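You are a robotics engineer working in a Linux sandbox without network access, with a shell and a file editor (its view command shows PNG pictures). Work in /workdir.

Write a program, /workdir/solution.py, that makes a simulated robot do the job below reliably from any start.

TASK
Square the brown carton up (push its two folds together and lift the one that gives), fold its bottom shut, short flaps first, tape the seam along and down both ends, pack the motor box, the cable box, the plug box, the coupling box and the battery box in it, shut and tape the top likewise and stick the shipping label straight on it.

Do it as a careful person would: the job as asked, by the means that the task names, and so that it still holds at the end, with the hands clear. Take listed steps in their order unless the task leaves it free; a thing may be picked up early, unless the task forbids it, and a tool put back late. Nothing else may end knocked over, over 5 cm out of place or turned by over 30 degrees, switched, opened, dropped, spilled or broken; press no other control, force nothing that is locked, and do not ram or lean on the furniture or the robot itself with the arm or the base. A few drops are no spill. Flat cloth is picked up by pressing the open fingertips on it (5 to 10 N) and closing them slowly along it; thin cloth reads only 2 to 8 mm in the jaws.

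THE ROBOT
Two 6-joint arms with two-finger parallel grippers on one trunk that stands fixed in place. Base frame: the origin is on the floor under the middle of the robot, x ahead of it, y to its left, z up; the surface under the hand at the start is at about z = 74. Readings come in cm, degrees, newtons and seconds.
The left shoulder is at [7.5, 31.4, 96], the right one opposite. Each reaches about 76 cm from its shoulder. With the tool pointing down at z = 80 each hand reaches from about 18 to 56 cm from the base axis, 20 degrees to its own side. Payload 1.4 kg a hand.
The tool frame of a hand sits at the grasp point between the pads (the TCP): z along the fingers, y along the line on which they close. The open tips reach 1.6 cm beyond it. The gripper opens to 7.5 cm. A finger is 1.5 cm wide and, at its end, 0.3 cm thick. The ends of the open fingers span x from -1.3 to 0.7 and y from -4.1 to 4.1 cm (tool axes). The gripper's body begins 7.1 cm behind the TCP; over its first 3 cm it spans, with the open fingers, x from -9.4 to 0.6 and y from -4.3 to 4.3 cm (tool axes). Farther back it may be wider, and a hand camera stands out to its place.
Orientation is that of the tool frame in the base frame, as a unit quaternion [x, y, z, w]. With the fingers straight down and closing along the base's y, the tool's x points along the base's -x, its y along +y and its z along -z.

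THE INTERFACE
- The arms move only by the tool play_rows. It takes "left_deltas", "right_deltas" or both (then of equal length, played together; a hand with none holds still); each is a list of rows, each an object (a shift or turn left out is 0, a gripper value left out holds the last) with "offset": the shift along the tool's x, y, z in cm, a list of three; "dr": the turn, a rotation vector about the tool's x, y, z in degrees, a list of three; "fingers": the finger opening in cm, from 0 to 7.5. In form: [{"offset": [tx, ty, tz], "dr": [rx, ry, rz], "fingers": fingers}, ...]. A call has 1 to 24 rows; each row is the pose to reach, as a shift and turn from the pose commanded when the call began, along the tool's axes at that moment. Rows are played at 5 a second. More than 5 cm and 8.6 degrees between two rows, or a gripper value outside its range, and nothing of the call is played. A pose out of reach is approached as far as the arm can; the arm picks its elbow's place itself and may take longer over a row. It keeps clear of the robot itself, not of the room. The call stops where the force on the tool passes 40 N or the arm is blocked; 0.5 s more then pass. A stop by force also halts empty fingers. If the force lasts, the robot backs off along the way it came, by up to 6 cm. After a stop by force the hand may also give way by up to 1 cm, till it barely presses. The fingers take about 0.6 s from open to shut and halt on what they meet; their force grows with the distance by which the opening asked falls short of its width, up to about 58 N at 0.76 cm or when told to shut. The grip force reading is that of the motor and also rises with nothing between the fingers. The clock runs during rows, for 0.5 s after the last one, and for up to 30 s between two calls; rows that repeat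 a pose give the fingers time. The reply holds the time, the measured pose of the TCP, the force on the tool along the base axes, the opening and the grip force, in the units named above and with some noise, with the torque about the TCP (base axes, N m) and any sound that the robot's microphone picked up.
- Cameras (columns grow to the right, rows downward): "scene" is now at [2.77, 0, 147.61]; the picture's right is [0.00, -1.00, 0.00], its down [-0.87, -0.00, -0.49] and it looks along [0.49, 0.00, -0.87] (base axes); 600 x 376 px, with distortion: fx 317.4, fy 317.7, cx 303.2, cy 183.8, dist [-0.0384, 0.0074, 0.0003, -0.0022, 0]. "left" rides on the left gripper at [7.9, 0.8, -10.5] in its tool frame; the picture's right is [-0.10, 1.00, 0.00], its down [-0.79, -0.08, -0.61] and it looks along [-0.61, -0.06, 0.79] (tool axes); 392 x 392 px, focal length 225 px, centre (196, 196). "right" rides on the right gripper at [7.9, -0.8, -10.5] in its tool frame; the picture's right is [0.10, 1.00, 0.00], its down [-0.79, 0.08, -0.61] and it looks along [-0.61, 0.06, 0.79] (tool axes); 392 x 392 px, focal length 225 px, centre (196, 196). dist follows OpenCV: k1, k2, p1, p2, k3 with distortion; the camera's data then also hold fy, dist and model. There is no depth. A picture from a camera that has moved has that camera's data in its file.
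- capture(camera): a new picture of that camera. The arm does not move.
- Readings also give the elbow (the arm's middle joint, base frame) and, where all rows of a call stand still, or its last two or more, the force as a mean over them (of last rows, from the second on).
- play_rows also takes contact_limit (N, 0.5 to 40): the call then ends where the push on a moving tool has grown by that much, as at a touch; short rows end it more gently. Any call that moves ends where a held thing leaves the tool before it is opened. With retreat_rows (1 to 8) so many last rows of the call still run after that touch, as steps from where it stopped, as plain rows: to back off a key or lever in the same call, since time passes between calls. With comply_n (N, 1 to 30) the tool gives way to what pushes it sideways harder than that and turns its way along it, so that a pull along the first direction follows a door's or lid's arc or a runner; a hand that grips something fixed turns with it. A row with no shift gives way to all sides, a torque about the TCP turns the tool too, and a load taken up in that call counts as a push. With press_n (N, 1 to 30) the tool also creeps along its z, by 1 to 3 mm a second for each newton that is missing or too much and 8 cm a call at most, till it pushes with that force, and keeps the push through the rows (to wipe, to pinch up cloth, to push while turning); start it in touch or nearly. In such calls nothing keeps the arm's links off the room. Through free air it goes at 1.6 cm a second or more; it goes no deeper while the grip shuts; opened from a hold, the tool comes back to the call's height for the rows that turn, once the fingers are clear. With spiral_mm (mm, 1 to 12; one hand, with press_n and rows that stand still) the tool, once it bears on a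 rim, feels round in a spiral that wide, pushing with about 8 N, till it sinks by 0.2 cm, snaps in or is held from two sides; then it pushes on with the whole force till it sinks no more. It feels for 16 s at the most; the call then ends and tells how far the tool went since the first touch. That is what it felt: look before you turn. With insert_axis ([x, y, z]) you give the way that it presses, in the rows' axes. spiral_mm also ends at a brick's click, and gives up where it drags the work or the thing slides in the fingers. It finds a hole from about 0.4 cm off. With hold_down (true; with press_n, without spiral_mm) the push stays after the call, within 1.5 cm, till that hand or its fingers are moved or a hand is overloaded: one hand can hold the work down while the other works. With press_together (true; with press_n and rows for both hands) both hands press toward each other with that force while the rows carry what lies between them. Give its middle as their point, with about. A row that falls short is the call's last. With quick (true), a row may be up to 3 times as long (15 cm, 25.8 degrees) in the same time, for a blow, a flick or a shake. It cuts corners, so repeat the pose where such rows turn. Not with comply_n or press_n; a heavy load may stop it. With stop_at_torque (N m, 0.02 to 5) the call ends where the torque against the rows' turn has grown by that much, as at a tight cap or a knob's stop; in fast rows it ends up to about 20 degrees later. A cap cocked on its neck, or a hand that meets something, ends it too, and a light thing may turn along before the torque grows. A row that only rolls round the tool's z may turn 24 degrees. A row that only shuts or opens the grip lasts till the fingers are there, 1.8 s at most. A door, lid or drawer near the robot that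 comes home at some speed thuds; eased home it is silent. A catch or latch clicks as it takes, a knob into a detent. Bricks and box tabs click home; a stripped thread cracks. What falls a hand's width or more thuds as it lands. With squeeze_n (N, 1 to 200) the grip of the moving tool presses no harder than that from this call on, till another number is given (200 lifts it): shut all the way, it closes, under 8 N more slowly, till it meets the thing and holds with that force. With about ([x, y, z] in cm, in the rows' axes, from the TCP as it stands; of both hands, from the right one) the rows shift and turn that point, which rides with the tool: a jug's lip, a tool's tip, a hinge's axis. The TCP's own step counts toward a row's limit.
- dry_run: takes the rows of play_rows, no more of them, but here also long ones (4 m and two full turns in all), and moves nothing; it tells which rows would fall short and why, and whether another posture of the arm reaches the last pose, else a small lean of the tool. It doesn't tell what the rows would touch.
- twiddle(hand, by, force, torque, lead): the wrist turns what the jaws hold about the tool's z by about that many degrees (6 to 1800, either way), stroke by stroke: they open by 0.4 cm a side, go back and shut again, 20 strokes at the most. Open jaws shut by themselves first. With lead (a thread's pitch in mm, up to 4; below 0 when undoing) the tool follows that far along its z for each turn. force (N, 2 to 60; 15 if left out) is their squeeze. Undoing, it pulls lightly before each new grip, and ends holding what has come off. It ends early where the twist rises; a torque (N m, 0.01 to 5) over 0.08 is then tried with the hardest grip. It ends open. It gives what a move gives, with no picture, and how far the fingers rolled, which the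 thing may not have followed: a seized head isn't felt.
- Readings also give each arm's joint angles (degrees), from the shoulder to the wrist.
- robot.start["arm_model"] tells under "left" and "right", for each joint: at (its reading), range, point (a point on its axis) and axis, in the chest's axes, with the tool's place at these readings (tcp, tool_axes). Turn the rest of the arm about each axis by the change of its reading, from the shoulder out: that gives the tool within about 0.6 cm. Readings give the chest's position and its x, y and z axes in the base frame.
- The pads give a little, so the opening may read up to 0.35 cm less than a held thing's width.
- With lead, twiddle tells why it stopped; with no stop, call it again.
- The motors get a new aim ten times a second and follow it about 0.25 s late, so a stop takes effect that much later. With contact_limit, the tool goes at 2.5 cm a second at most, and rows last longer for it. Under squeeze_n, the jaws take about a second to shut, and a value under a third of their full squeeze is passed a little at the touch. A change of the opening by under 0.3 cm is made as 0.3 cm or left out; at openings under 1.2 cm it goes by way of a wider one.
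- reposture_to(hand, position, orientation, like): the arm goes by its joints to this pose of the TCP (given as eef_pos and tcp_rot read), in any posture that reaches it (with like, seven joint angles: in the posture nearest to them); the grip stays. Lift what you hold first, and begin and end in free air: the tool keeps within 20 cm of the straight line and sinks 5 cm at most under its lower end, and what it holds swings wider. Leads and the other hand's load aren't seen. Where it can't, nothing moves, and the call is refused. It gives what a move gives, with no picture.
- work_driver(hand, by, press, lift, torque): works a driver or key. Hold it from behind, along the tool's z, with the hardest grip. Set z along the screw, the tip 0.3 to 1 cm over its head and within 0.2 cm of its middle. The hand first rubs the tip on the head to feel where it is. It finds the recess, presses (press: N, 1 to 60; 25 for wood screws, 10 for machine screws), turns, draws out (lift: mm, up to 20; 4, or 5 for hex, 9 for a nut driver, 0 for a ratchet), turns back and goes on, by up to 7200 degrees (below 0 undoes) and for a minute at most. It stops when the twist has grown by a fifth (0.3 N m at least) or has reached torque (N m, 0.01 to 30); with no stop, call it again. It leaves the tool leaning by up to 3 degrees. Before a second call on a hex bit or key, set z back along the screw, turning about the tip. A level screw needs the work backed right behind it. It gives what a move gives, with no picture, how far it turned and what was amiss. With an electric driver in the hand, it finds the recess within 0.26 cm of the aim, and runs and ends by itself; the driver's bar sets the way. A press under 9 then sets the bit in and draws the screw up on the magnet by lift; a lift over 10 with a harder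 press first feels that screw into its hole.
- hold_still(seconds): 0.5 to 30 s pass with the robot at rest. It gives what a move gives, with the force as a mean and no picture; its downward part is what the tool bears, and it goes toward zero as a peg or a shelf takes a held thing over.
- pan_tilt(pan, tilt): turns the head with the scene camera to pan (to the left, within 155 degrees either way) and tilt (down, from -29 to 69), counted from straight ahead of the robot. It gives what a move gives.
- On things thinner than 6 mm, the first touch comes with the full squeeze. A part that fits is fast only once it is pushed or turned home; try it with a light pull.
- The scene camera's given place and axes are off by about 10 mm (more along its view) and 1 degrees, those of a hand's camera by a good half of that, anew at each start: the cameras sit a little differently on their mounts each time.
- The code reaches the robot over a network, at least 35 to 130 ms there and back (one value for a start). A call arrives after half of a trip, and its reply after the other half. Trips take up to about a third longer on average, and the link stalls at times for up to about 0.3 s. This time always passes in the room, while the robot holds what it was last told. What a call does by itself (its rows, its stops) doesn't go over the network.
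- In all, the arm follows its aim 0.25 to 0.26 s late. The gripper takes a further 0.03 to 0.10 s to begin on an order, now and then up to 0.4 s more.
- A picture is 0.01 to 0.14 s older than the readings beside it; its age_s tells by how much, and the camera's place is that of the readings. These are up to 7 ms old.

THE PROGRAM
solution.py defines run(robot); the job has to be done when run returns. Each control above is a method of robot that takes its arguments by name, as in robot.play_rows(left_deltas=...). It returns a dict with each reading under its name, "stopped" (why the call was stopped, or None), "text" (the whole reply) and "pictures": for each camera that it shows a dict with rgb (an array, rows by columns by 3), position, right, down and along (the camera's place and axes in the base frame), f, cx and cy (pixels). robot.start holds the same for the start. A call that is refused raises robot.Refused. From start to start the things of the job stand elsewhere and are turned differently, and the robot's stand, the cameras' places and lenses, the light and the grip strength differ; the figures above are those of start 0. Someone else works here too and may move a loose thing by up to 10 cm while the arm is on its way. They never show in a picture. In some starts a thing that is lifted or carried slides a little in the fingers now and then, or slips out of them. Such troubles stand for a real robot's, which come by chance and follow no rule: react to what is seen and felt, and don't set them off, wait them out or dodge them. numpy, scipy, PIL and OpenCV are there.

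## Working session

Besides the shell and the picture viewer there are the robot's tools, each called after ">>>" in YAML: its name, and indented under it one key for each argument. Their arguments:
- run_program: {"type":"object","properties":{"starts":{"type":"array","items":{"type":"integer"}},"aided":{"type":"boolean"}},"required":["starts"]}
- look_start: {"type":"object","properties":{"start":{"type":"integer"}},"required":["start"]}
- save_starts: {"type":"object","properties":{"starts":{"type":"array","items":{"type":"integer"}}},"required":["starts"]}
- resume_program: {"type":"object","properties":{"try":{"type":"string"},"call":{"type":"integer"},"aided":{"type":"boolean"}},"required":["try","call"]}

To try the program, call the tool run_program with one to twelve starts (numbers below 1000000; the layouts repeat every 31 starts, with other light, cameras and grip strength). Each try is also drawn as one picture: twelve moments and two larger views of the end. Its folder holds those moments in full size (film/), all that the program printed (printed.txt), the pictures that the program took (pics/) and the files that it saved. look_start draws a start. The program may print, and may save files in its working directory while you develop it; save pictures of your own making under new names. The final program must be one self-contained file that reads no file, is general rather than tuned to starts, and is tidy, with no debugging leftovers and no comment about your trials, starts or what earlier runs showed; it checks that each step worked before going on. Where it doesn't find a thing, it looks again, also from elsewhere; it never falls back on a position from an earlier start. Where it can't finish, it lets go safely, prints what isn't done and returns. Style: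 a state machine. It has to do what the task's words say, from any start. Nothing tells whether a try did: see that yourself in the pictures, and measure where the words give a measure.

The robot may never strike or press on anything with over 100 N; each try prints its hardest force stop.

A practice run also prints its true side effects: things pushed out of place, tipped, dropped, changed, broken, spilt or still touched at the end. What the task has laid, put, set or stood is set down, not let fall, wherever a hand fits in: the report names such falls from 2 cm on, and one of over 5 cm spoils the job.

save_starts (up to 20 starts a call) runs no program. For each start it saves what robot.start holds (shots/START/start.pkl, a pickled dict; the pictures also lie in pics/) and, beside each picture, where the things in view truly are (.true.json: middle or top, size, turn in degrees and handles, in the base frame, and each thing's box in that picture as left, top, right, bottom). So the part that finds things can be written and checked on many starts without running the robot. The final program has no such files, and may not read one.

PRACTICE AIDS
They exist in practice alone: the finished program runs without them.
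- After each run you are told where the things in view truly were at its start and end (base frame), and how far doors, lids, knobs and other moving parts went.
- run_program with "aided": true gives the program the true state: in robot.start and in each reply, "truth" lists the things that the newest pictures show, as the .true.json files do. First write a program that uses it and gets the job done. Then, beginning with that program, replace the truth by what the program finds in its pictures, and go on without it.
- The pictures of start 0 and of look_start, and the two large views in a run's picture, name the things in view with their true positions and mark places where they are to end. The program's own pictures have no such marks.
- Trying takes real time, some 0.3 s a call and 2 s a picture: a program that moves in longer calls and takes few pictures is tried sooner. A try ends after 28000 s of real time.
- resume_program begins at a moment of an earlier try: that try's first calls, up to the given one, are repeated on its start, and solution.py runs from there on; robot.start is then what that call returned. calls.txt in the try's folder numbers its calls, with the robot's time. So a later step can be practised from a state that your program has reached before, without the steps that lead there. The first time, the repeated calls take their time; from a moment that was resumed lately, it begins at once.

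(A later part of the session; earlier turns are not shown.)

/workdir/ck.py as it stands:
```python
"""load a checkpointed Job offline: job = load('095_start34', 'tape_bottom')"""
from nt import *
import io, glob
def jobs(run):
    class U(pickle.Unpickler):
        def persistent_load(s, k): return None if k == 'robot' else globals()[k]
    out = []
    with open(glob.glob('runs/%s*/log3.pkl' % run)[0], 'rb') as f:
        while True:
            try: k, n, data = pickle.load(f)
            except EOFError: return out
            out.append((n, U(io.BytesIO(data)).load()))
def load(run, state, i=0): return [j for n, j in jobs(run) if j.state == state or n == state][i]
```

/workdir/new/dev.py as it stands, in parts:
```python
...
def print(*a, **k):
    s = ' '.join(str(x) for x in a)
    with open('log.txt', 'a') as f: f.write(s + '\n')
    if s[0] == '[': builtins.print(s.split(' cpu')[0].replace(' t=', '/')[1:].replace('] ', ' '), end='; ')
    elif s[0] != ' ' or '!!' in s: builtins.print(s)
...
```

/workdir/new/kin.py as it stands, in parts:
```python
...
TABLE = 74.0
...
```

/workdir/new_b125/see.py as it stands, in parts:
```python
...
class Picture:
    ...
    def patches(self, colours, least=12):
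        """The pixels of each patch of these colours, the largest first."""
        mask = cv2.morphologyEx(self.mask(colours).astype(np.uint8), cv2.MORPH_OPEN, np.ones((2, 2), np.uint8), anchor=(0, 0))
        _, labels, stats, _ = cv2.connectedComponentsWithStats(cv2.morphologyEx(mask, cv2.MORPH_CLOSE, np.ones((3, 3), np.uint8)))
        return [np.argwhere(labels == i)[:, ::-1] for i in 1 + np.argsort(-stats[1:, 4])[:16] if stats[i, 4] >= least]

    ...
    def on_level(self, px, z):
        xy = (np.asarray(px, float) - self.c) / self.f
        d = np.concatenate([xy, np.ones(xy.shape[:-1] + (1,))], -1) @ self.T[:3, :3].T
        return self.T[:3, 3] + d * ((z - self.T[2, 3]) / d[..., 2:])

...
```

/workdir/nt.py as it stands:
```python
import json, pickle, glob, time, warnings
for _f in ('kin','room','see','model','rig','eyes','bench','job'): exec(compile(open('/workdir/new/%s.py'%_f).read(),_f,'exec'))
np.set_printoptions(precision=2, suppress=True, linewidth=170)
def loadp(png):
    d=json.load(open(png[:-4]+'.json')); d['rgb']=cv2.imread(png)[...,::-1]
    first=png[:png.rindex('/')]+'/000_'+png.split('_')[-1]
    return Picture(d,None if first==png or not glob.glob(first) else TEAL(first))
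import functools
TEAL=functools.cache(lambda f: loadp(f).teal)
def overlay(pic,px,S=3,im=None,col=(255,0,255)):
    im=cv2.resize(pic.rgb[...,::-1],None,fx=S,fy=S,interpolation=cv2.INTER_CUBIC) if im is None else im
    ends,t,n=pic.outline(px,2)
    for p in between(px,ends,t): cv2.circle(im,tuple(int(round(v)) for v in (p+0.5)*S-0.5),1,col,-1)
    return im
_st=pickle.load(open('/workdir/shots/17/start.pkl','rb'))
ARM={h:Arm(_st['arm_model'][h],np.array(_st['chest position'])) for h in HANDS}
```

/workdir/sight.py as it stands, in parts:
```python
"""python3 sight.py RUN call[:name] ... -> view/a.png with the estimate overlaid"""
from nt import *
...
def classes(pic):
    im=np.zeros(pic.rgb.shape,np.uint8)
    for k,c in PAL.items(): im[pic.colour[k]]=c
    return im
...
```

>>> run_program:
  starts: [35,36,37,38,39,40,43,78]
  aided: true

```text
start 35: the program ran to its end; ended at 1330 s after 735 calls; force stops 0; side effects: none; picture: runs/136_start35/film.png
truly, at the start (base frame, cm): motor box middle [52.5, 30.9, 76.1], turned -37.0 degrees; brown carton inside top [44.6, -3.7, 82.8], turned -104.0 degrees; cable box middle [71.6, 4.0, 75.8], turned 166.0 degrees; plug box middle [71.5, 19.3, 75.6], turned -166.0 degrees; coupling box middle [43.9, 15.3, 76.0], turned -162.0 degrees; battery box middle [60.0, 20.5, 75.3], turned -16.0 degrees; brown carton back bottom flap middle [35.5, -18.9, 75.2], turned to 0.0 degrees (shut 90.0, open 0.0); brown carton front bottom flap middle [39.8, -2.4, 74.2], turned to 0.0 degrees (shut 90.0, open 0.0); brown carton back wall middle [44.6, -21.2, 75.2], turned to 178.0 degrees (shut 90.0, open 0.0); brown carton left bottom flap middle [41.0, 0.9, 74.9], turned to 0.0 degrees (shut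 90.0, open 0.0); brown carton left wall middle [49.7, -1.4, 74.9], turned to 2.0 degrees (shut 90.0, open 0.0); brown carton back top flap middle [53.7, -23.6, 75.2], turned to 0.0 degrees (shut 90.0, open 0.0); brown carton front top flap middle [58.0, -7.1, 74.2], turned to 0.0 degrees (shut 90.0, open 0.0); brown carton left top flap middle [58.5, -3.6, 74.9], turned to 0.0 degrees (shut 90.0, open 0.0)
truly, at the end (base frame, cm): brown carton middle [52.2, -5.3, 79.2], turned -159.0 degrees; shipping label middle [49.8, -1.9, 84.5], turned -71.0 degrees; red tape gun middle [50.0, -44.0, 76.9], turned 1.0 degrees
truly, parts that move: brown carton back bottom flap turns from 90 (shut) to 0 (open) degrees: 0 at the start, -1.5 to 90.3 on the way, 90 at the end; brown carton front bottom flap turns from 90 (shut) to 0 (open) degrees: 0 at the start, -1.5 to 90.4 on the way, 90 at the end; brown carton back wall turns from 90 (shut) to 0 (open) degrees: 178 at the start, 45 to 178 on the way, 92.3 at the end; brown carton left bottom flap turns from 90 (shut) to 0 (open) degrees: 0 at the start, -0.4 to 158.8 on the way, 89.7 at the end; brown carton left wall turns from 90 (shut) to 0 (open) degrees: 2 at the start, 2 to 135 on the way, 87.7 at the end; brown carton back top flap turns from 90 (shut) to 0 (open) degrees: 0 at the start, 0 to 90.3 on the way, 90 at the end; brown carton front top flap turns from 90 (shut) to 0 (open) degrees: 0 at the start, -0.1 to 90.3 on the way, 90.1 at the end; brown carton left top flap turns from 90 (shut) to 0 (open) degrees: 0 at the start, -1.8 to 123.8 on the way, 89.9 at the end
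1/1 calibrate; 56/93 survey; 60/97 stage_gun; 84/128 clear; 104/158 clear; Could not make room for the carton: the motor is no longer where it was.
114/174 clear; 135/204 clear; 148/226 clear; 172/261 clear; 184/281 clear; 207/318 clear; 210/323 slide; 218/339 clear; 221/344 square; 235/378 turn_over; 252/413 bottom_short; 255/418 true_up; 272/451 bottom_short; 283/480 bottom_long; 321/562 tape_bottom; 380/682 turn_upright; 401/734 pack; 420/760 pack; 445/800 pack; 467/838 pack; 488/874 pack; 516/916 pack; 545/958 top_short; 556/986 top_long; 582/1036 tape_top; 657/1184 label; 699/1267 rub_label; 715/1303 return_gun; The carton is packed, taped and labelled.

start 36: the program ran to its end; ended at 1211 s after 646 calls; force stops 1, the hardest at 40 N; side effects: none; picture: runs/136_start36/film.png
truly, at the start (base frame, cm): motor box middle [29.4, 34.7, 76.1], turned 141.0 degrees; brown carton inside top [41.8, -5.0, 82.8], turned -72.0 degrees; cable box middle [43.1, 36.5, 75.8], turned -53.0 degrees; plug box middle [46.1, 23.4, 75.6], turned 46.0 degrees; coupling box middle [61.2, 18.5, 76.0], turned -121.0 degrees; battery box middle [65.6, 9.7, 75.3], turned -130.0 degrees; shipping label middle [69.2, -41.6, 81.5], turned -75.0 degrees; brown carton left bottom flap middle [36.4, -3.1, 74.9], turned to 0.0 degrees (shut 90.0, open 0.0); brown carton front bottom flap middle [37.1, -6.6, 74.2], turned to 0.0 degrees (shut 90.0, open 0.0); brown carton left wall middle [44.9, -0.3, 74.9], turned to 2.0 degrees (shut 90.0, open 0.0); brown carton back bottom flap middle [42.3, -22.7, 75.2], turned to 0.0 degrees (shut 90.0, open 0.0); brown carton back wall middle [51.2, -19.8, 75.2], turned to 178.0 degrees (shut 90.0, open 0.0); brown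 carton left top flap middle [53.5, 2.4, 74.9], turned to 0.0 degrees (shut 90.0, open 0.0); brown carton front top flap middle [54.9, -0.8, 74.2], turned to 0.0 degrees (shut 90.0, open 0.0); brown carton back top flap middle [60.2, -16.9, 75.2], turned to 0.0 degrees (shut 90.0, open 0.0)
truly, at the end (base frame, cm): brown carton middle [51.3, -5.4, 79.2], turned -158.0 degrees; shipping label middle [49.5, -0.7, 84.5], turned -69.0 degrees; red tape gun middle [42.8, -49.8, 76.9], turned -15.0 degrees
truly, parts that move: brown carton left bottom flap turns from 90 (shut) to 0 (open) degrees: 0 at the start, 0 to 156.3 on the way, 89.7 at the end; brown carton front bottom flap turns from 90 (shut) to 0 (open) degrees: 0 at the start, 0 to 90.4 on the way, 90 at the end; brown carton left wall turns from 90 (shut) to 0 (open) degrees: 2 at the start, 2 to 135 on the way, 91.6 at the end; brown carton back bottom flap turns from 90 (shut) to 0 (open) degrees: 0 at the start, -0.1 to 90.4 on the way, 90 at the end; brown carton back wall turns from 90 (shut) to 0 (open) degrees: 178 at the start, 45 to 178 on the way, 88.4 at the end; brown carton left top flap turns from 90 (shut) to 0 (open) degrees: 0 at the start, -13.3 to 118.3 on the way, 89.9 at the end; brown carton front top flap turns from 90 (shut) to 0 (open) degrees: 0 at the start, -0.3 to 90.3 on the way, 90 at the end; brown carton back top flap turns from 90 (shut) to 0 (open) degrees: 0 at the start, 0 to 90.3 on the way, 89.8 at the end
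1/1 calibrate; 57/99 survey; 61/103 stage_gun; 80/129 clear; 96/150 clear; 117/180 clear; 143/216 clear; 146/220 slide; 158/241 clear; 161/246 square; 173/277 turn_over; 188/310 bottom_short; 199/337 bottom_long; 231/413 tape_bottom; 285/528 turn_upright; 304/579 pack; 323/610 pack; 364/681 pack; 383/715 pack; 407/753 pack; 430/791 top_short; 443/819 top_long; 466/867 tape_top; 535/1010 label;    !! call 559 stopped: stopped in row 3 (right hand): the force on the tool passed its limit at 40 N (the readings are from after the stop); the commanded pose is now the measured one
Could not stick the label on: a move was cut short (stopped in row 3 (right hand): the force on the tool passed its limit at 40 N (the readings are from after the stop); the commanded pose is now the measured one).
567/1072 label; 608/1146 rub_label; 625/1183 return_gun; The carton is packed, taped and labelled.

start 37: the program ran to its end; ended at 1309 s after 677 calls; force stops 0; side effects: none; picture: runs/136_start37/film.png
truly, at the start (base frame, cm): brown carton middle [40.0, -4.9, 74.2], turned -111.0 degrees; motor box middle [24.7, 21.5, 76.1], turned -89.0 degrees; brown carton inside top [35.8, -3.4, 82.8], turned -111.0 degrees; cable box middle [46.9, 39.6, 75.8], turned -160.0 degrees; plug box middle [60.1, 17.2, 75.6], turned 178.0 degrees; coupling box middle [40.8, 19.8, 76.0], turned -10.0 degrees; battery box middle [48.8, 18.6, 75.3], turned -135.0 degrees; shipping label middle [66.8, -37.1, 81.5], turned -82.0 degrees; brown carton front bottom flap middle [31.2, -1.6, 74.2], turned to 0.0 degrees (shut 90.0, open 0.0); brown carton back bottom flap middle [25.2, -17.5, 75.2], turned to 0.0 degrees (shut 90.0, open 0.0); brown carton left bottom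 flap middle [32.8, 1.5, 74.9], turned to 0.0 degrees (shut 90.0, open 0.0); brown carton back wall middle [34.0, -20.8, 75.2], turned to 178.0 degrees (shut 90.0, open 0.0); brown carton left wall middle [41.2, -1.6, 74.9], turned to 2.0 degrees (shut 90.0, open 0.0); brown carton front top flap middle [48.8, -8.2, 74.2], turned to 0.0 degrees (shut 90.0, open 0.0); brown carton back top flap middle [42.8, -24.1, 75.2], turned to 0.0 degrees (shut 90.0, open 0.0); brown carton left top flap middle [49.6, -4.8, 74.9], turned to 0.0 degrees (shut 90.0, open 0.0)
truly, at the end (base frame, cm): brown carton middle [51.7, -4.9, 79.2], turned -156.0 degrees; shipping label middle [49.4, -0.1, 84.6], turned -65.0 degrees; red tape gun middle [41.0, -44.7, 76.9], turned -14.0 degrees
truly, parts that move: brown carton front bottom flap turns from 90 (shut) to 0 (open) degrees: 0 at the start, -1.5 to 90.4 on the way, 90 at the end; brown carton back bottom flap turns from 90 (shut) to 0 (open) degrees: 0 at the start, -1.5 to 90.4 on the way, 90 at the end; brown carton left bottom flap turns from 90 (shut) to 0 (open) degrees: 0 at the start, 0 to 157.9 on the way, 89.7 at the end; brown carton back wall turns from 90 (shut) to 0 (open) degrees: 178 at the start, 45 to 178 on the way, 90.2 at the end; brown carton left wall turns from 90 (shut) to 0 (open) degrees: 2 at the start, 2 to 135 on the way, 89.8 at the end; brown carton front top flap turns from 90 (shut) to 0 (open) degrees: 0 at the start, 0 to 90.3 on the way, 90.1 at the end; brown carton back top flap turns from 90 (shut) to 0 (open) degrees: 0 at the start, 0 to 90.3 on the way, 89.6 at the end; brown carton left top flap turns from 90 (shut) to 0 (open) degrees: 0 at the start, -3.3 to 122.9 on the way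, 89.8 at the end
1/2 calibrate; 57/98 survey; 61/103 stage_gun; 79/128 clear; 101/162 clear; 122/192 clear; 144/227 clear; 161/254 clear; 164/259 slide; 173/277 clear; 176/282 square; 193/320 turn_over; 206/351 bottom_short; 217/379 bottom_long; 251/459 tape_bottom; Could not tape the bottom: the tape does not cover the whole seam.
309/574 tape_bottom; 366/688 turn_upright; 386/740 pack; 412/778 pack; 431/813 pack; 454/854 pack; 478/894 pack; 497/931 top_short; 510/961 top_long; 532/1010 tape_top; 600/1157 label; 643/1248 rub_label; 659/1284 return_gun; The carton is packed, taped and labelled.

start 38: the program ran to its end; ended at 749 s after 416 calls; force stops 0; side effects: none; picture: runs/136_start38/film.png
truly, at the start (base frame, cm): brown carton middle [49.9, 11.3, 74.2], turned -105.0 degrees; motor box middle [30.9, 48.3, 76.1], turned 88.0 degrees; brown carton inside top [45.6, 12.5, 82.8], turned -105.0 degrees; cable box middle [42.6, 48.2, 75.8], turned -124.0 degrees; plug box middle [70.8, 36.2, 75.6], turned 92.0 degrees; coupling box middle [72.4, 18.5, 76.0], turned 102.0 degrees; battery box middle [64.1, 27.1, 75.3], turned 130.0 degrees; shipping label middle [71.2, -26.2, 81.5], turned -102.0 degrees; brown carton back bottom flap middle [36.5, -2.7, 75.2], turned to 0.0 degrees (shut 90.0, open 0.0); brown carton back wall middle [45.6, -5.1, 75.2], turned to 178.0 degrees (shut 90.0, open 0.0); brown carton front bottom flap middle [40.8, 13.7, 74.2], turned to 0.0 degrees (shut 90.0, open 0.0); brown carton left bottom flap middle [42.1, 17.0, 74.9], turned to 0.0 degrees (shut 90.0, open 0.0); brown carton back top flap middle [54.6, -7.5, 75.2], turned to 0.0 degrees (shut 90.0, open 0.0); brown carton left wall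 middle [50.8, 14.7, 74.9], turned to 2.0 degrees (shut 90.0, open 0.0); brown carton front top flap middle [59.0, 9.0, 74.2], turned to 0.0 degrees (shut 90.0, open 0.0); brown carton left top flap middle [59.5, 12.5, 74.9], turned to 0.0 degrees (shut 90.0, open 0.0)
truly, at the end (base frame, cm): brown carton middle [37.4, -6.6, 79.2], turned 147.0 degrees; motor box middle [30.7, 47.8, 76.1], turned 87.0 degrees; brown carton inside top [42.1, 0.7, 74.8], turned 147.0 degrees; cable box middle [42.6, 48.2, 75.8], turned -124.0 degrees; plug box middle [58.3, 35.8, 75.6], turned 92.0 degrees; coupling box middle [33.9, 63.2, 76.0], turned 145.0 degrees; battery box middle [57.1, 49.8, 75.3], turned 112.0 degrees; shipping label middle [71.2, -26.2, 81.5], turned -102.0 degrees; red tape gun middle [37.3, -48.7, 76.9], turned 35.0 degrees; brown carton right top flap middle [31.9, 7.3, 88.2], turned to 0.1 degrees (shut 90.0, open 0.0)
truly, parts that move: brown carton back bottom flap turns from 90 (shut) to 0 (open) degrees: 0 at the start, 0 to 90.4 on the way, 90.2 at the end; brown carton back wall turns from 90 (shut) to 0 (open) degrees: 178 at the start, 45 to 178 on the way, 89.6 at the end; brown carton front bottom flap turns from 90 (shut) to 0 (open) degrees: 0 at the start, 0 to 90.4 on the way, 90.3 at the end; brown carton left bottom flap turns from 90 (shut) to 0 (open) degrees: 0 at the start, -0.5 to 156.7 on the way, 90.1 at the end; brown carton back top flap turns from 90 (shut) to 0 (open) degrees: 0 at the start, 0 to 1.5 on the way, 0.8 at the end; brown carton left wall turns from 90 (shut) to 0 (open) degrees: 2 at the start, 2 to 135 on the way, 90.4 at the end; brown carton front top flap turns from 90 (shut) to 0 (open) degrees: 0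 at the start, 0 to 0.8 on the way, 0.7 at the end; brown carton left top flap turns from 90 (shut) to 0 (open) degrees: 0 at the start, 0 to 0 on the way, 0 at the end
1/1 calibrate; 56/96 survey; 60/99 stage_gun; 78/124 clear; 95/148 clear; 102/162 clear; 113/181 clear; 131/213 clear; 134/216 slide; 144/235 clear; 147/240 square; 160/273 turn_over; 174/305 bottom_short; 177/310 true_up; 193/342 bottom_short; 204/369 bottom_long; 242/452 tape_bottom; 299/569 turn_upright; 317/618 pack; Could not pack the boxes: the motor has slid in the fingers.
352/667 pack; Could not pack the boxes: the motor has slid in the fingers.
389/720 pack; Could not pack the boxes: the motor is no longer where it was.
398/730 pack; Could not pack the boxes: the motor is no longer where it was.
407/739 pack; Could not pack the boxes: the motor is no longer where it was.
416/749 pack;

start 39: the program ran to its end; ended at 1153 s after 608 calls; force stops 0; side effects: none; picture: runs/136_start39/film.png
truly, at the start (base frame, cm): motor box middle [29.1, 29.6, 76.1], turned 160.0 degrees; brown carton inside top [34.7, 7.8, 82.8], turned -106.0 degrees; cable box middle [67.8, 25.7, 75.8], turned -84.0 degrees; plug box middle [59.4, -5.2, 75.6], turned -7.0 degrees; coupling box middle [49.8, 42.5, 76.0], turned -170.0 degrees; battery box middle [57.9, 31.5, 75.3], turned 56.0 degrees; shipping label middle [69.3, -35.2, 81.5], turned -76.0 degrees; brown carton back bottom flap middle [25.4, -7.2, 75.2], turned to 0.0 degrees (shut 90.0, open 0.0); brown carton back wall middle [34.4, -9.8, 75.2], turned to 178.0 degrees (shut 90.0, open 0.0); brown carton left bottom flap middle [31.3, 12.4, 74.9], turned to 0.0 degrees (shut 90.0, open 0.0); brown carton front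 bottom flap middle [30.0, 9.1, 74.2], turned to 0.0 degrees (shut 90.0, open 0.0); brown carton left wall middle [40.0, 9.9, 74.9], turned to 2.0 degrees (shut 90.0, open 0.0); brown carton back top flap middle [43.4, -12.3, 75.2], turned to 0.0 degrees (shut 90.0, open 0.0); brown carton left top flap middle [48.6, 7.5, 74.9], turned to 0.0 degrees (shut 90.0, open 0.0); brown carton front top flap middle [48.0, 4.0, 74.2], turned to 0.0 degrees (shut 90.0, open 0.0); red tape gun middle [46.7, -37.0, 76.9], turned -13.0 degrees
truly, at the end (base frame, cm): brown carton middle [52.3, -5.3, 79.2], turned -158.0 degrees; shipping label middle [50.0, -0.7, 84.6], turned -67.0 degrees; red tape gun middle [46.7, -37.0, 76.9], turned -12.0 degrees
truly, parts that move: brown carton back bottom flap turns from 90 (shut) to 0 (open) degrees: 0 at the start, -1.2 to 90.2 on the way, 90 at the end; brown carton back wall turns from 90 (shut) to 0 (open) degrees: 178 at the start, 45 to 178 on the way, 91.3 at the end; brown carton left bottom flap turns from 90 (shut) to 0 (open) degrees: 0 at the start, 0 to 160.2 on the way, 89.7 at the end; brown carton front bottom flap turns from 90 (shut) to 0 (open) degrees: 0 at the start, -0.9 to 90.4 on the way, 90 at the end; brown carton left wall turns from 90 (shut) to 0 (open) degrees: 2 at the start, 2 to 135 on the way, 88.7 at the end; brown carton back top flap turns from 90 (shut) to 0 (open) degrees: 0 at the start, 0 to 90.3 on the way, 89.8 at the end; brown carton left top flap turns from 90 (shut) to 0 (open) degrees: 0 at the start, 0 to 123 on the way, 89.9 at the end; brown carton front top flap turns from 90 (shut) to 0 (open) degrees: 0 at the start, 0 to 90.3 on the way, 90.1 at the end
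1/1 calibrate; 58/104 survey; 62/108 stage_gun; 82/134 clear; 101/158 clear; 121/189 clear; 144/225 clear; 151/239 clear; 154/244 slide; 161/259 clear; 164/264 square; 176/296 turn_over; 191/328 bottom_short; 205/358 bottom_long; 242/440 tape_bottom; 297/554 turn_upright; 316/603 pack; 335/634 pack; 360/676 pack; Could not pack the boxes: the plug is no longer where it was.
370/691 pack; 392/725 pack; 416/764 pack; 435/798 top_short; 448/827 top_long; 472/876 tape_top; 538/1014 label; 578/1097 rub_label; 592/1130 return_gun; The carton is packed, taped and labelled.

start 40: the program ran to its end; ended at 656 s after 359 calls; force stops 0; side effects: none; picture: runs/136_start40/film.png
truly, at the start (base frame, cm): brown carton middle [38.2, -6.5, 74.2], turned -119.0 degrees; motor box middle [27.6, 24.0, 76.1], turned 82.0 degrees; brown carton inside top [34.3, -4.3, 82.8], turned -119.0 degrees; cable box middle [55.2, 19.6, 75.8], turned 166.0 degrees; plug box middle [48.9, 30.2, 75.6], turned 75.0 degrees; coupling box middle [21.8, 11.8, 76.0], turned -151.0 degrees; battery box middle [59.1, 7.3, 75.3], turned 163.0 degrees; shipping label middle [61.0, -43.6, 81.5], turned -56.0 degrees; brown carton back wall middle [29.8, -21.3, 75.2], turned to 178.0 degrees (shut 90.0, open 0.0); brown carton back bottom flap middle [21.7, -16.7, 75.2], turned to 0.0 degrees (shut 90.0, open 0.0); brown carton front bottom flap middle [30.0, -1.9, 74.2], turned to 0.0 degrees (shut 90.0, open 0.0); brown carton left wall middle [39.9, -3.5, 74.9], turned to 2.0 degrees (shut 90.0, open 0.0); brown carton back top flap middle [38.0, -25.9, 75.2], turned to 0.0 degrees (shut 90.0, open 0.0); brown carton left bottom flap middle [32.0, 1.0, 74.9], turned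 to 0.0 degrees (shut 90.0, open 0.0); brown carton front top flap middle [46.3, -11.1, 74.2], turned to 0.0 degrees (shut 90.0, open 0.0); brown carton left top flap middle [47.7, -7.9, 74.9], turned to 0.0 degrees (shut 90.0, open 0.0)
truly, at the end (base frame, cm): brown carton middle [37.4, -6.6, 79.2], turned 146.0 degrees; motor box middle [20.6, 26.9, 76.1], turned 82.0 degrees; brown carton inside top [42.3, 0.6, 74.8], turned 146.0 degrees; cable box middle [47.6, 42.1, 75.8], turned -164.0 degrees; plug box middle [58.2, 34.0, 75.6], turned 5.0 degrees; coupling box middle [33.8, 38.2, 76.0], turned -42.0 degrees; battery box middle [59.1, 45.3, 75.3], turned -104.0 degrees; shipping label middle [61.0, -43.6, 81.5], turned -56.0 degrees; red tape gun middle [37.9, -52.2, 76.9], turned 34.0 degrees; label feeder middle [63.1, -42.1, 77.7], turned -56.0 degrees
truly, parts that move: brown carton back wall turns from 90 (shut) to 0 (open) degrees: 178 at the start, 45 to 178 on the way, 89.1 at the end; brown carton back bottom flap turns from 90 (shut) to 0 (open) degrees: 0 at the start, 0 to 90.1 on the way, 89.9 at the end; brown carton front bottom flap turns from 90 (shut) to 0 (open) degrees: 0 at the start, 0 to 90.4 on the way, 90.2 at the end; brown carton left wall turns from 90 (shut) to 0 (open) degrees: 2 at the start, 2 to 135 on the way, 90.9 at the end; brown carton back top flap turns from 90 (shut) to 0 (open) degrees: 0 at the start, 0 to 2.1 on the way, 0.7 at the end; brown carton left bottom flap turns from 90 (shut) to 0 (open) degrees: 0 at the start, 0 to 158 on the way, 90 at the end; brown carton front top flap turns from 90 (shut) to 0 (open) degrees: 0 at the start, 0 to 1.5 on the way, 0.8 at the end; brown carton left top flap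 turns from 90 (shut) to 0 (open) degrees: 0 at the start, 0 to 0.3 on the way, 0.3 at the end
1/1 calibrate; 57/102 survey; 61/106 stage_gun; 80/132 clear; 96/157 clear; 113/183 clear; 133/211 clear; 153/241 clear; 156/246 slide; 167/269 clear; 170/274 square; 182/305 turn_over; 198/339 bottom_short; 209/366 bottom_long; 244/446 tape_bottom; 299/561 turn_upright; 319/613 pack; Could not pack the boxes: the fingers have missed the motor.
333/631 pack; Could not pack the boxes: the motor box cannot be got at.
340/638 pack; Could not pack the boxes: the motor box cannot be got at.
346/644 pack; Could not pack the boxes: the motor box cannot be got at.
352/649 pack; Could not pack the boxes: the motor box cannot be got at.
359/656 pack;

start 43: the program ran to its end; ended at 1217 s after 647 calls; force stops 0; side effects: none; picture: runs/136_start43/film.png
truly, at the start (base frame, cm): motor box middle [29.8, 21.2, 76.1], turned 109.0 degrees; brown carton inside top [42.9, 1.4, 82.8], turned -119.0 degrees; cable box middle [51.8, 40.9, 75.8], turned -149.0 degrees; plug box middle [59.8, 19.5, 75.6], turned 107.0 degrees; coupling box middle [27.5, 34.6, 76.0], turned -130.0 degrees; battery box middle [46.9, 20.3, 75.3], turned -175.0 degrees; shipping label middle [70.2, -45.3, 81.5], turned -110.0 degrees; brown carton back bottom flap middle [30.3, -11.0, 75.2], turned to 0.0 degrees (shut 90.0, open 0.0); brown carton back wall middle [38.5, -15.6, 75.2], turned to 178.0 degrees (shut 90.0, open 0.0); brown carton front bottom flap middle [38.6, 3.8, 74.2], turned to 0.0 degrees (shut 90.0, open 0.0); brown carton left bottom flap middle [40.6, 6.7, 74.9], turned to 0.0 degrees (shut 90.0, open 0.0); brown carton left wall middle [48.5, 2.3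, 74.9], turned to 2.0 degrees (shut 90.0, open 0.0); brown carton back top flap middle [46.7, -20.1, 75.2], turned to 0.0 degrees (shut 90.0, open 0.0); brown carton front top flap middle [55.0, -5.3, 74.2], turned to 0.0 degrees (shut 90.0, open 0.0); brown carton left top flap middle [56.3, -2.0, 74.9], turned to 0.0 degrees (shut 90.0, open 0.0); red tape gun middle [40.5, -40.0, 76.9], turned 8.0 degrees
truly, at the end (base frame, cm): brown carton middle [51.8, -5.3, 79.2], turned -159.0 degrees; shipping label middle [50.0, -0.8, 84.5], turned -69.0 degrees; red tape gun middle [40.5, -40.0, 76.9], turned 8.0 degrees
truly, parts that move: brown carton back bottom flap turns from 90 (shut) to 0 (open) degrees: 0 at the start, -1.3 to 90.4 on the way, 90 at the end; brown carton back wall turns from 90 (shut) to 0 (open) degrees: 178 at the start, 45 to 178 on the way, 89.6 at the end; brown carton front bottom flap turns from 90 (shut) to 0 (open) degrees: 0 at the start, -1 to 90.4 on the way, 90 at the end; brown carton left bottom flap turns from 90 (shut) to 0 (open) degrees: 0 at the start, 0 to 157.2 on the way, 89.7 at the end; brown carton left wall turns from 90 (shut) to 0 (open) degrees: 2 at the start, 2 to 135 on the way, 90.4 at the end; brown carton back top flap turns from 90 (shut) to 0 (open) degrees: 0 at the start, 0 to 90.3 on the way, 90 at the end; brown carton front top flap turns from 90 (shut) to 0 (open) degrees: 0 at the start, 0 to 90.3 on the way, 90.1 at the end; brown carton left top flap turns from 90 (shut) to 0 (open) degrees: 0 at the start, -13.5 to 120 on the way, 89.9 at the end
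1/1 calibrate; 57/100 survey; 64/110 stage_gun; 85/143 clear; 102/172 clear; 119/200 clear; 139/233 clear; 142/237 slide; 151/254 clear; 154/259 square; 169/293 turn_over; 185/327 bottom_short; 196/354 bottom_long; 233/435 tape_bottom; 286/548 turn_upright; 307/601 pack; 328/634 pack; 356/677 pack; 399/748 pack; 416/774 pack; 441/810 pack; 462/845 top_short; 475/875 top_long; 500/925 tape_top; 571/1070 label; 614/1157 rub_label; 628/1191 return_gun; The carton is packed, taped and labelled.

start 78: the program ran to its end; ended at 137 s after 97 calls; force stops 0; side effects: none; picture: runs/136_start78/film.png
truly, at the start (base frame, cm): motor box middle [31.0, 13.9, 76.1], turned -120.0 degrees; brown carton inside top [37.2, -7.0, 82.8], turned -87.0 degrees; cable box middle [55.3, 35.9, 75.8], turned -81.0 degrees; plug box middle [68.0, 14.2, 75.6], turned -25.0 degrees; coupling box middle [38.8, 26.5, 76.0], turned 49.0 degrees; battery box middle [71.6, 4.3, 75.3], turned 24.0 degrees; shipping label middle [74.2, -45.5, 81.5], turned -98.0 degrees; brown carton front bottom flap middle [32.3, -7.2, 74.2], turned to 0.0 degrees (shut 90.0, open 0.0); brown carton left bottom flap middle [32.5, -3.7, 74.9], turned to 0.0 degrees (shut 90.0, open 0.0); brown carton back bottom flap middle [33.1, -24.2, 75.2], turned to 0.0 degrees (shut 90.0, open 0.0); brown carton left wall middle [41.5, -3.3, 74.9], turned to 2.0 degrees (shut 90.0, open 0.0); brown carton back wall middle [42.4, -23.8, 75.2], turned to 178.0 degrees (shut 90.0, open 0.0); brown carton front top flap middle [51.0, -6.4, 74.2], turned to 0.0 degrees (shut 90.0, open 0.0); brown carton left top flap middle [50.5, -2.9, 74.9], turned to 0.0 degrees (shut 90.0, open 0.0);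 brown carton back top flap middle [51.8, -23.3, 75.2], turned to 0.0 degrees (shut 90.0, open 0.0); red tape gun middle [48.3, -42.4, 76.9], turned 14.0 degrees
truly, at the end (base frame, cm): motor box middle [31.0, 13.9, 76.1], turned -120.0 degrees; brown carton inside top [37.2, -7.0, 82.8], turned -87.0 degrees; cable box middle [55.3, 35.9, 75.8], turned -81.0 degrees; plug box middle [68.0, 14.2, 75.6], turned -25.0 degrees; coupling box middle [38.8, 26.5, 76.0], turned 49.0 degrees; battery box middle [71.6, 4.3, 75.3], turned 24.0 degrees; shipping label middle [74.2, -45.5, 81.5], turned -98.0 degrees; brown carton right bottom flap middle [33.6, -27.7, 74.5], turned to -0.0 degrees (shut 90.0, open 0.0); red tape gun middle [48.3, -42.4, 76.9], turned 14.0 degrees; brown carton back bottom flap middle [33.1, -24.2, 75.2], turned to 0.0 degrees (shut 90.0, open 0.0); brown carton right wall middle [42.6, -27.3, 74.5], turned to 2.0 degrees (shut 90.0, open 0.0); brown carton back wall middle [42.4, -23.8, 75.2], turned to 178.0 degrees (shut 90.0, open 0.0); brown carton back top flap middle [51.8, -23.3, 75.2], turned to 0.0 degrees (shut 90.0, open 0.0)
truly, parts that move: brown carton front bottom flap turns from 90 (shut) to 0 (open) degrees: 0 at the start, 0 to 0 on the way, 0 at the end; brown carton left bottom flap turns from 90 (shut) to 0 (open) degrees: 0 at the start, 0 to 0 on the way, 0 at the end; brown carton back bottom flap turns from 90 (shut) to 0 (open) degrees: 0 at the start, 0 to 0 on the way, 0 at the end; brown carton left wall turns from 90 (shut) to 0 (open) degrees: 2 at the start, 2 to 2 on the way, 2 at the end; brown carton back wall turns from 90 (shut) to 0 (open) degrees: 178 at the start, 178 to 178 on the way, 178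 at the end; brown carton front top flap turns from 90 (shut) to 0 (open) degrees: 0 at the start, 0 to 0 on the way, 0 at the end; brown carton left top flap turns from 90 (shut) to 0 (open) degrees: 0 at the start, 0 to 0 on the way, 0 at the end; brown carton back top flap turns from 90 (shut) to 0 (open) degrees: 0 at the start, 0 to 0 on the way, 0 at the end
1/1 calibrate; Could not measure the cameras and the arms: the flat carton is not to be seen.
12/13 calibrate; Could not measure the cameras and the arms: the carton was moved while it was measured.
70/112 calibrate; Could not measure the cameras and the arms: the flat carton is not to be seen.
79/120 calibrate; Could not measure the cameras and the arms: the flat carton is not to be seen.
88/129 calibrate; Could not measure the cameras and the arms: the flat carton is not to be seen.
97/137 calibrate;
```

```bash
cd /workdir; sed -n '/^\[317 t=/,$p' runs/136_start38/log.txt | sed 's/\[ */[/g; s/  */ /g' | cut -c1-130 | head -40; ls runs/136_start78/pics | head -8; cat > a_.py <<'E'
from ck import *
from sight import *
fs=sorted(glob.glob('runs/136_start78/pics/*scene.png'))
ims=[]
for f in fs[1:3]:
    pic=loadp(f); print(f,pic.teal,[ (len(px),cv2.minAreaRect(pic.on_level(px, TABLE + 0.8)[:, :2].astype(np.float32))) for px in pic.patches('brown',2000)])
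    ims.append(np.hstack([pic.rgb[...,::-1],classes(pic)]))
cv2.imwrite('view/a.png',np.vstack(ims))
E
python3 a_.py
```

```text
[317 t=618] pack cpu34
 318s carton [42 1 -33 91 1 1 3 2] q0.96
 320H moto(30 50 89)e(-0.6 1.5 -1.9 1) q0.74
 332 held motor [0.9 0. -1.4] [0.1 -24.6 0.4] q0.79
Could not pack the boxes: the motor has slid in the fingers.
[352 t=667] pack cpu37
 353s carton [42 1 -33 91 1 1 3 2] q0.96
 353s moto(31 47 88)e(-0.1 -0.5 0.0 0) q0.95
 355H moto(30 49 88)e(-0.5 1.6 -2.1 0) q0.76
 369 held motor [0.9 0. -1.4] [0.1 -22.1 0.4] q0.79
Could not pack the boxes: the motor has slid in the fingers.
[389 t=720] pack cpu39
 390s carton [42 1 -33 91 1 1 3 2] q0.96
 390s coup(34 63 55)e(-0.2 -0.5 -0.0 0) q0.90
 390s moto(31 47 88)e(-0.2 -0.5 0.0 1) q0.94
 392H moto(30 49 87)e(-0.5 1.6 -2.1 0) q0.70
Could not pack the boxes: the motor is no longer where it was.
[398 t=730] pack cpu40
 399s carton [42 1 -33 91 1 1 3 2] q0.96
 399s moto(31 47 88)e(-0.1 -0.5 0.0 1) q0.95
 401H moto(30 49 88)e(-0.5 1.6 -2.1 1) q0.79
Could not pack the boxes: the motor is no longer where it was.
[407 t=739] pack cpu41
 408s carton [42 1 -33 91 1 1 3 2] q0.96
 408s moto(31 47 88)e(-0.2 -0.5 0.1 1) q0.94
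 410H moto(30 49 88)e(-0.5 1.6 -2.1 1) q0.75
Could not pack the boxes: the motor is no longer where it was.
[416 t=749] pack cpu41
000_left.json
000_left.png
000_right.json
000_right.png
000_scene.json
000_scene.png
008_scene.json
008_scene.png
runs/136_start78/pics/008_scene.png [ -0.35  -0.03 152.41] [(15715, ((42.977970123291016, -21.881000518798828), (32.93790054321289, 58.09546661376953), 12.582037925720215))]
runs/136_start78/pics/017_scene.png [ -0.35  -0.03 152.42] [(15223, ((42.199806213378906, -16.986064910888672), (28.671663284301758, 45.19593048095703), 3.929103374481201))]
```

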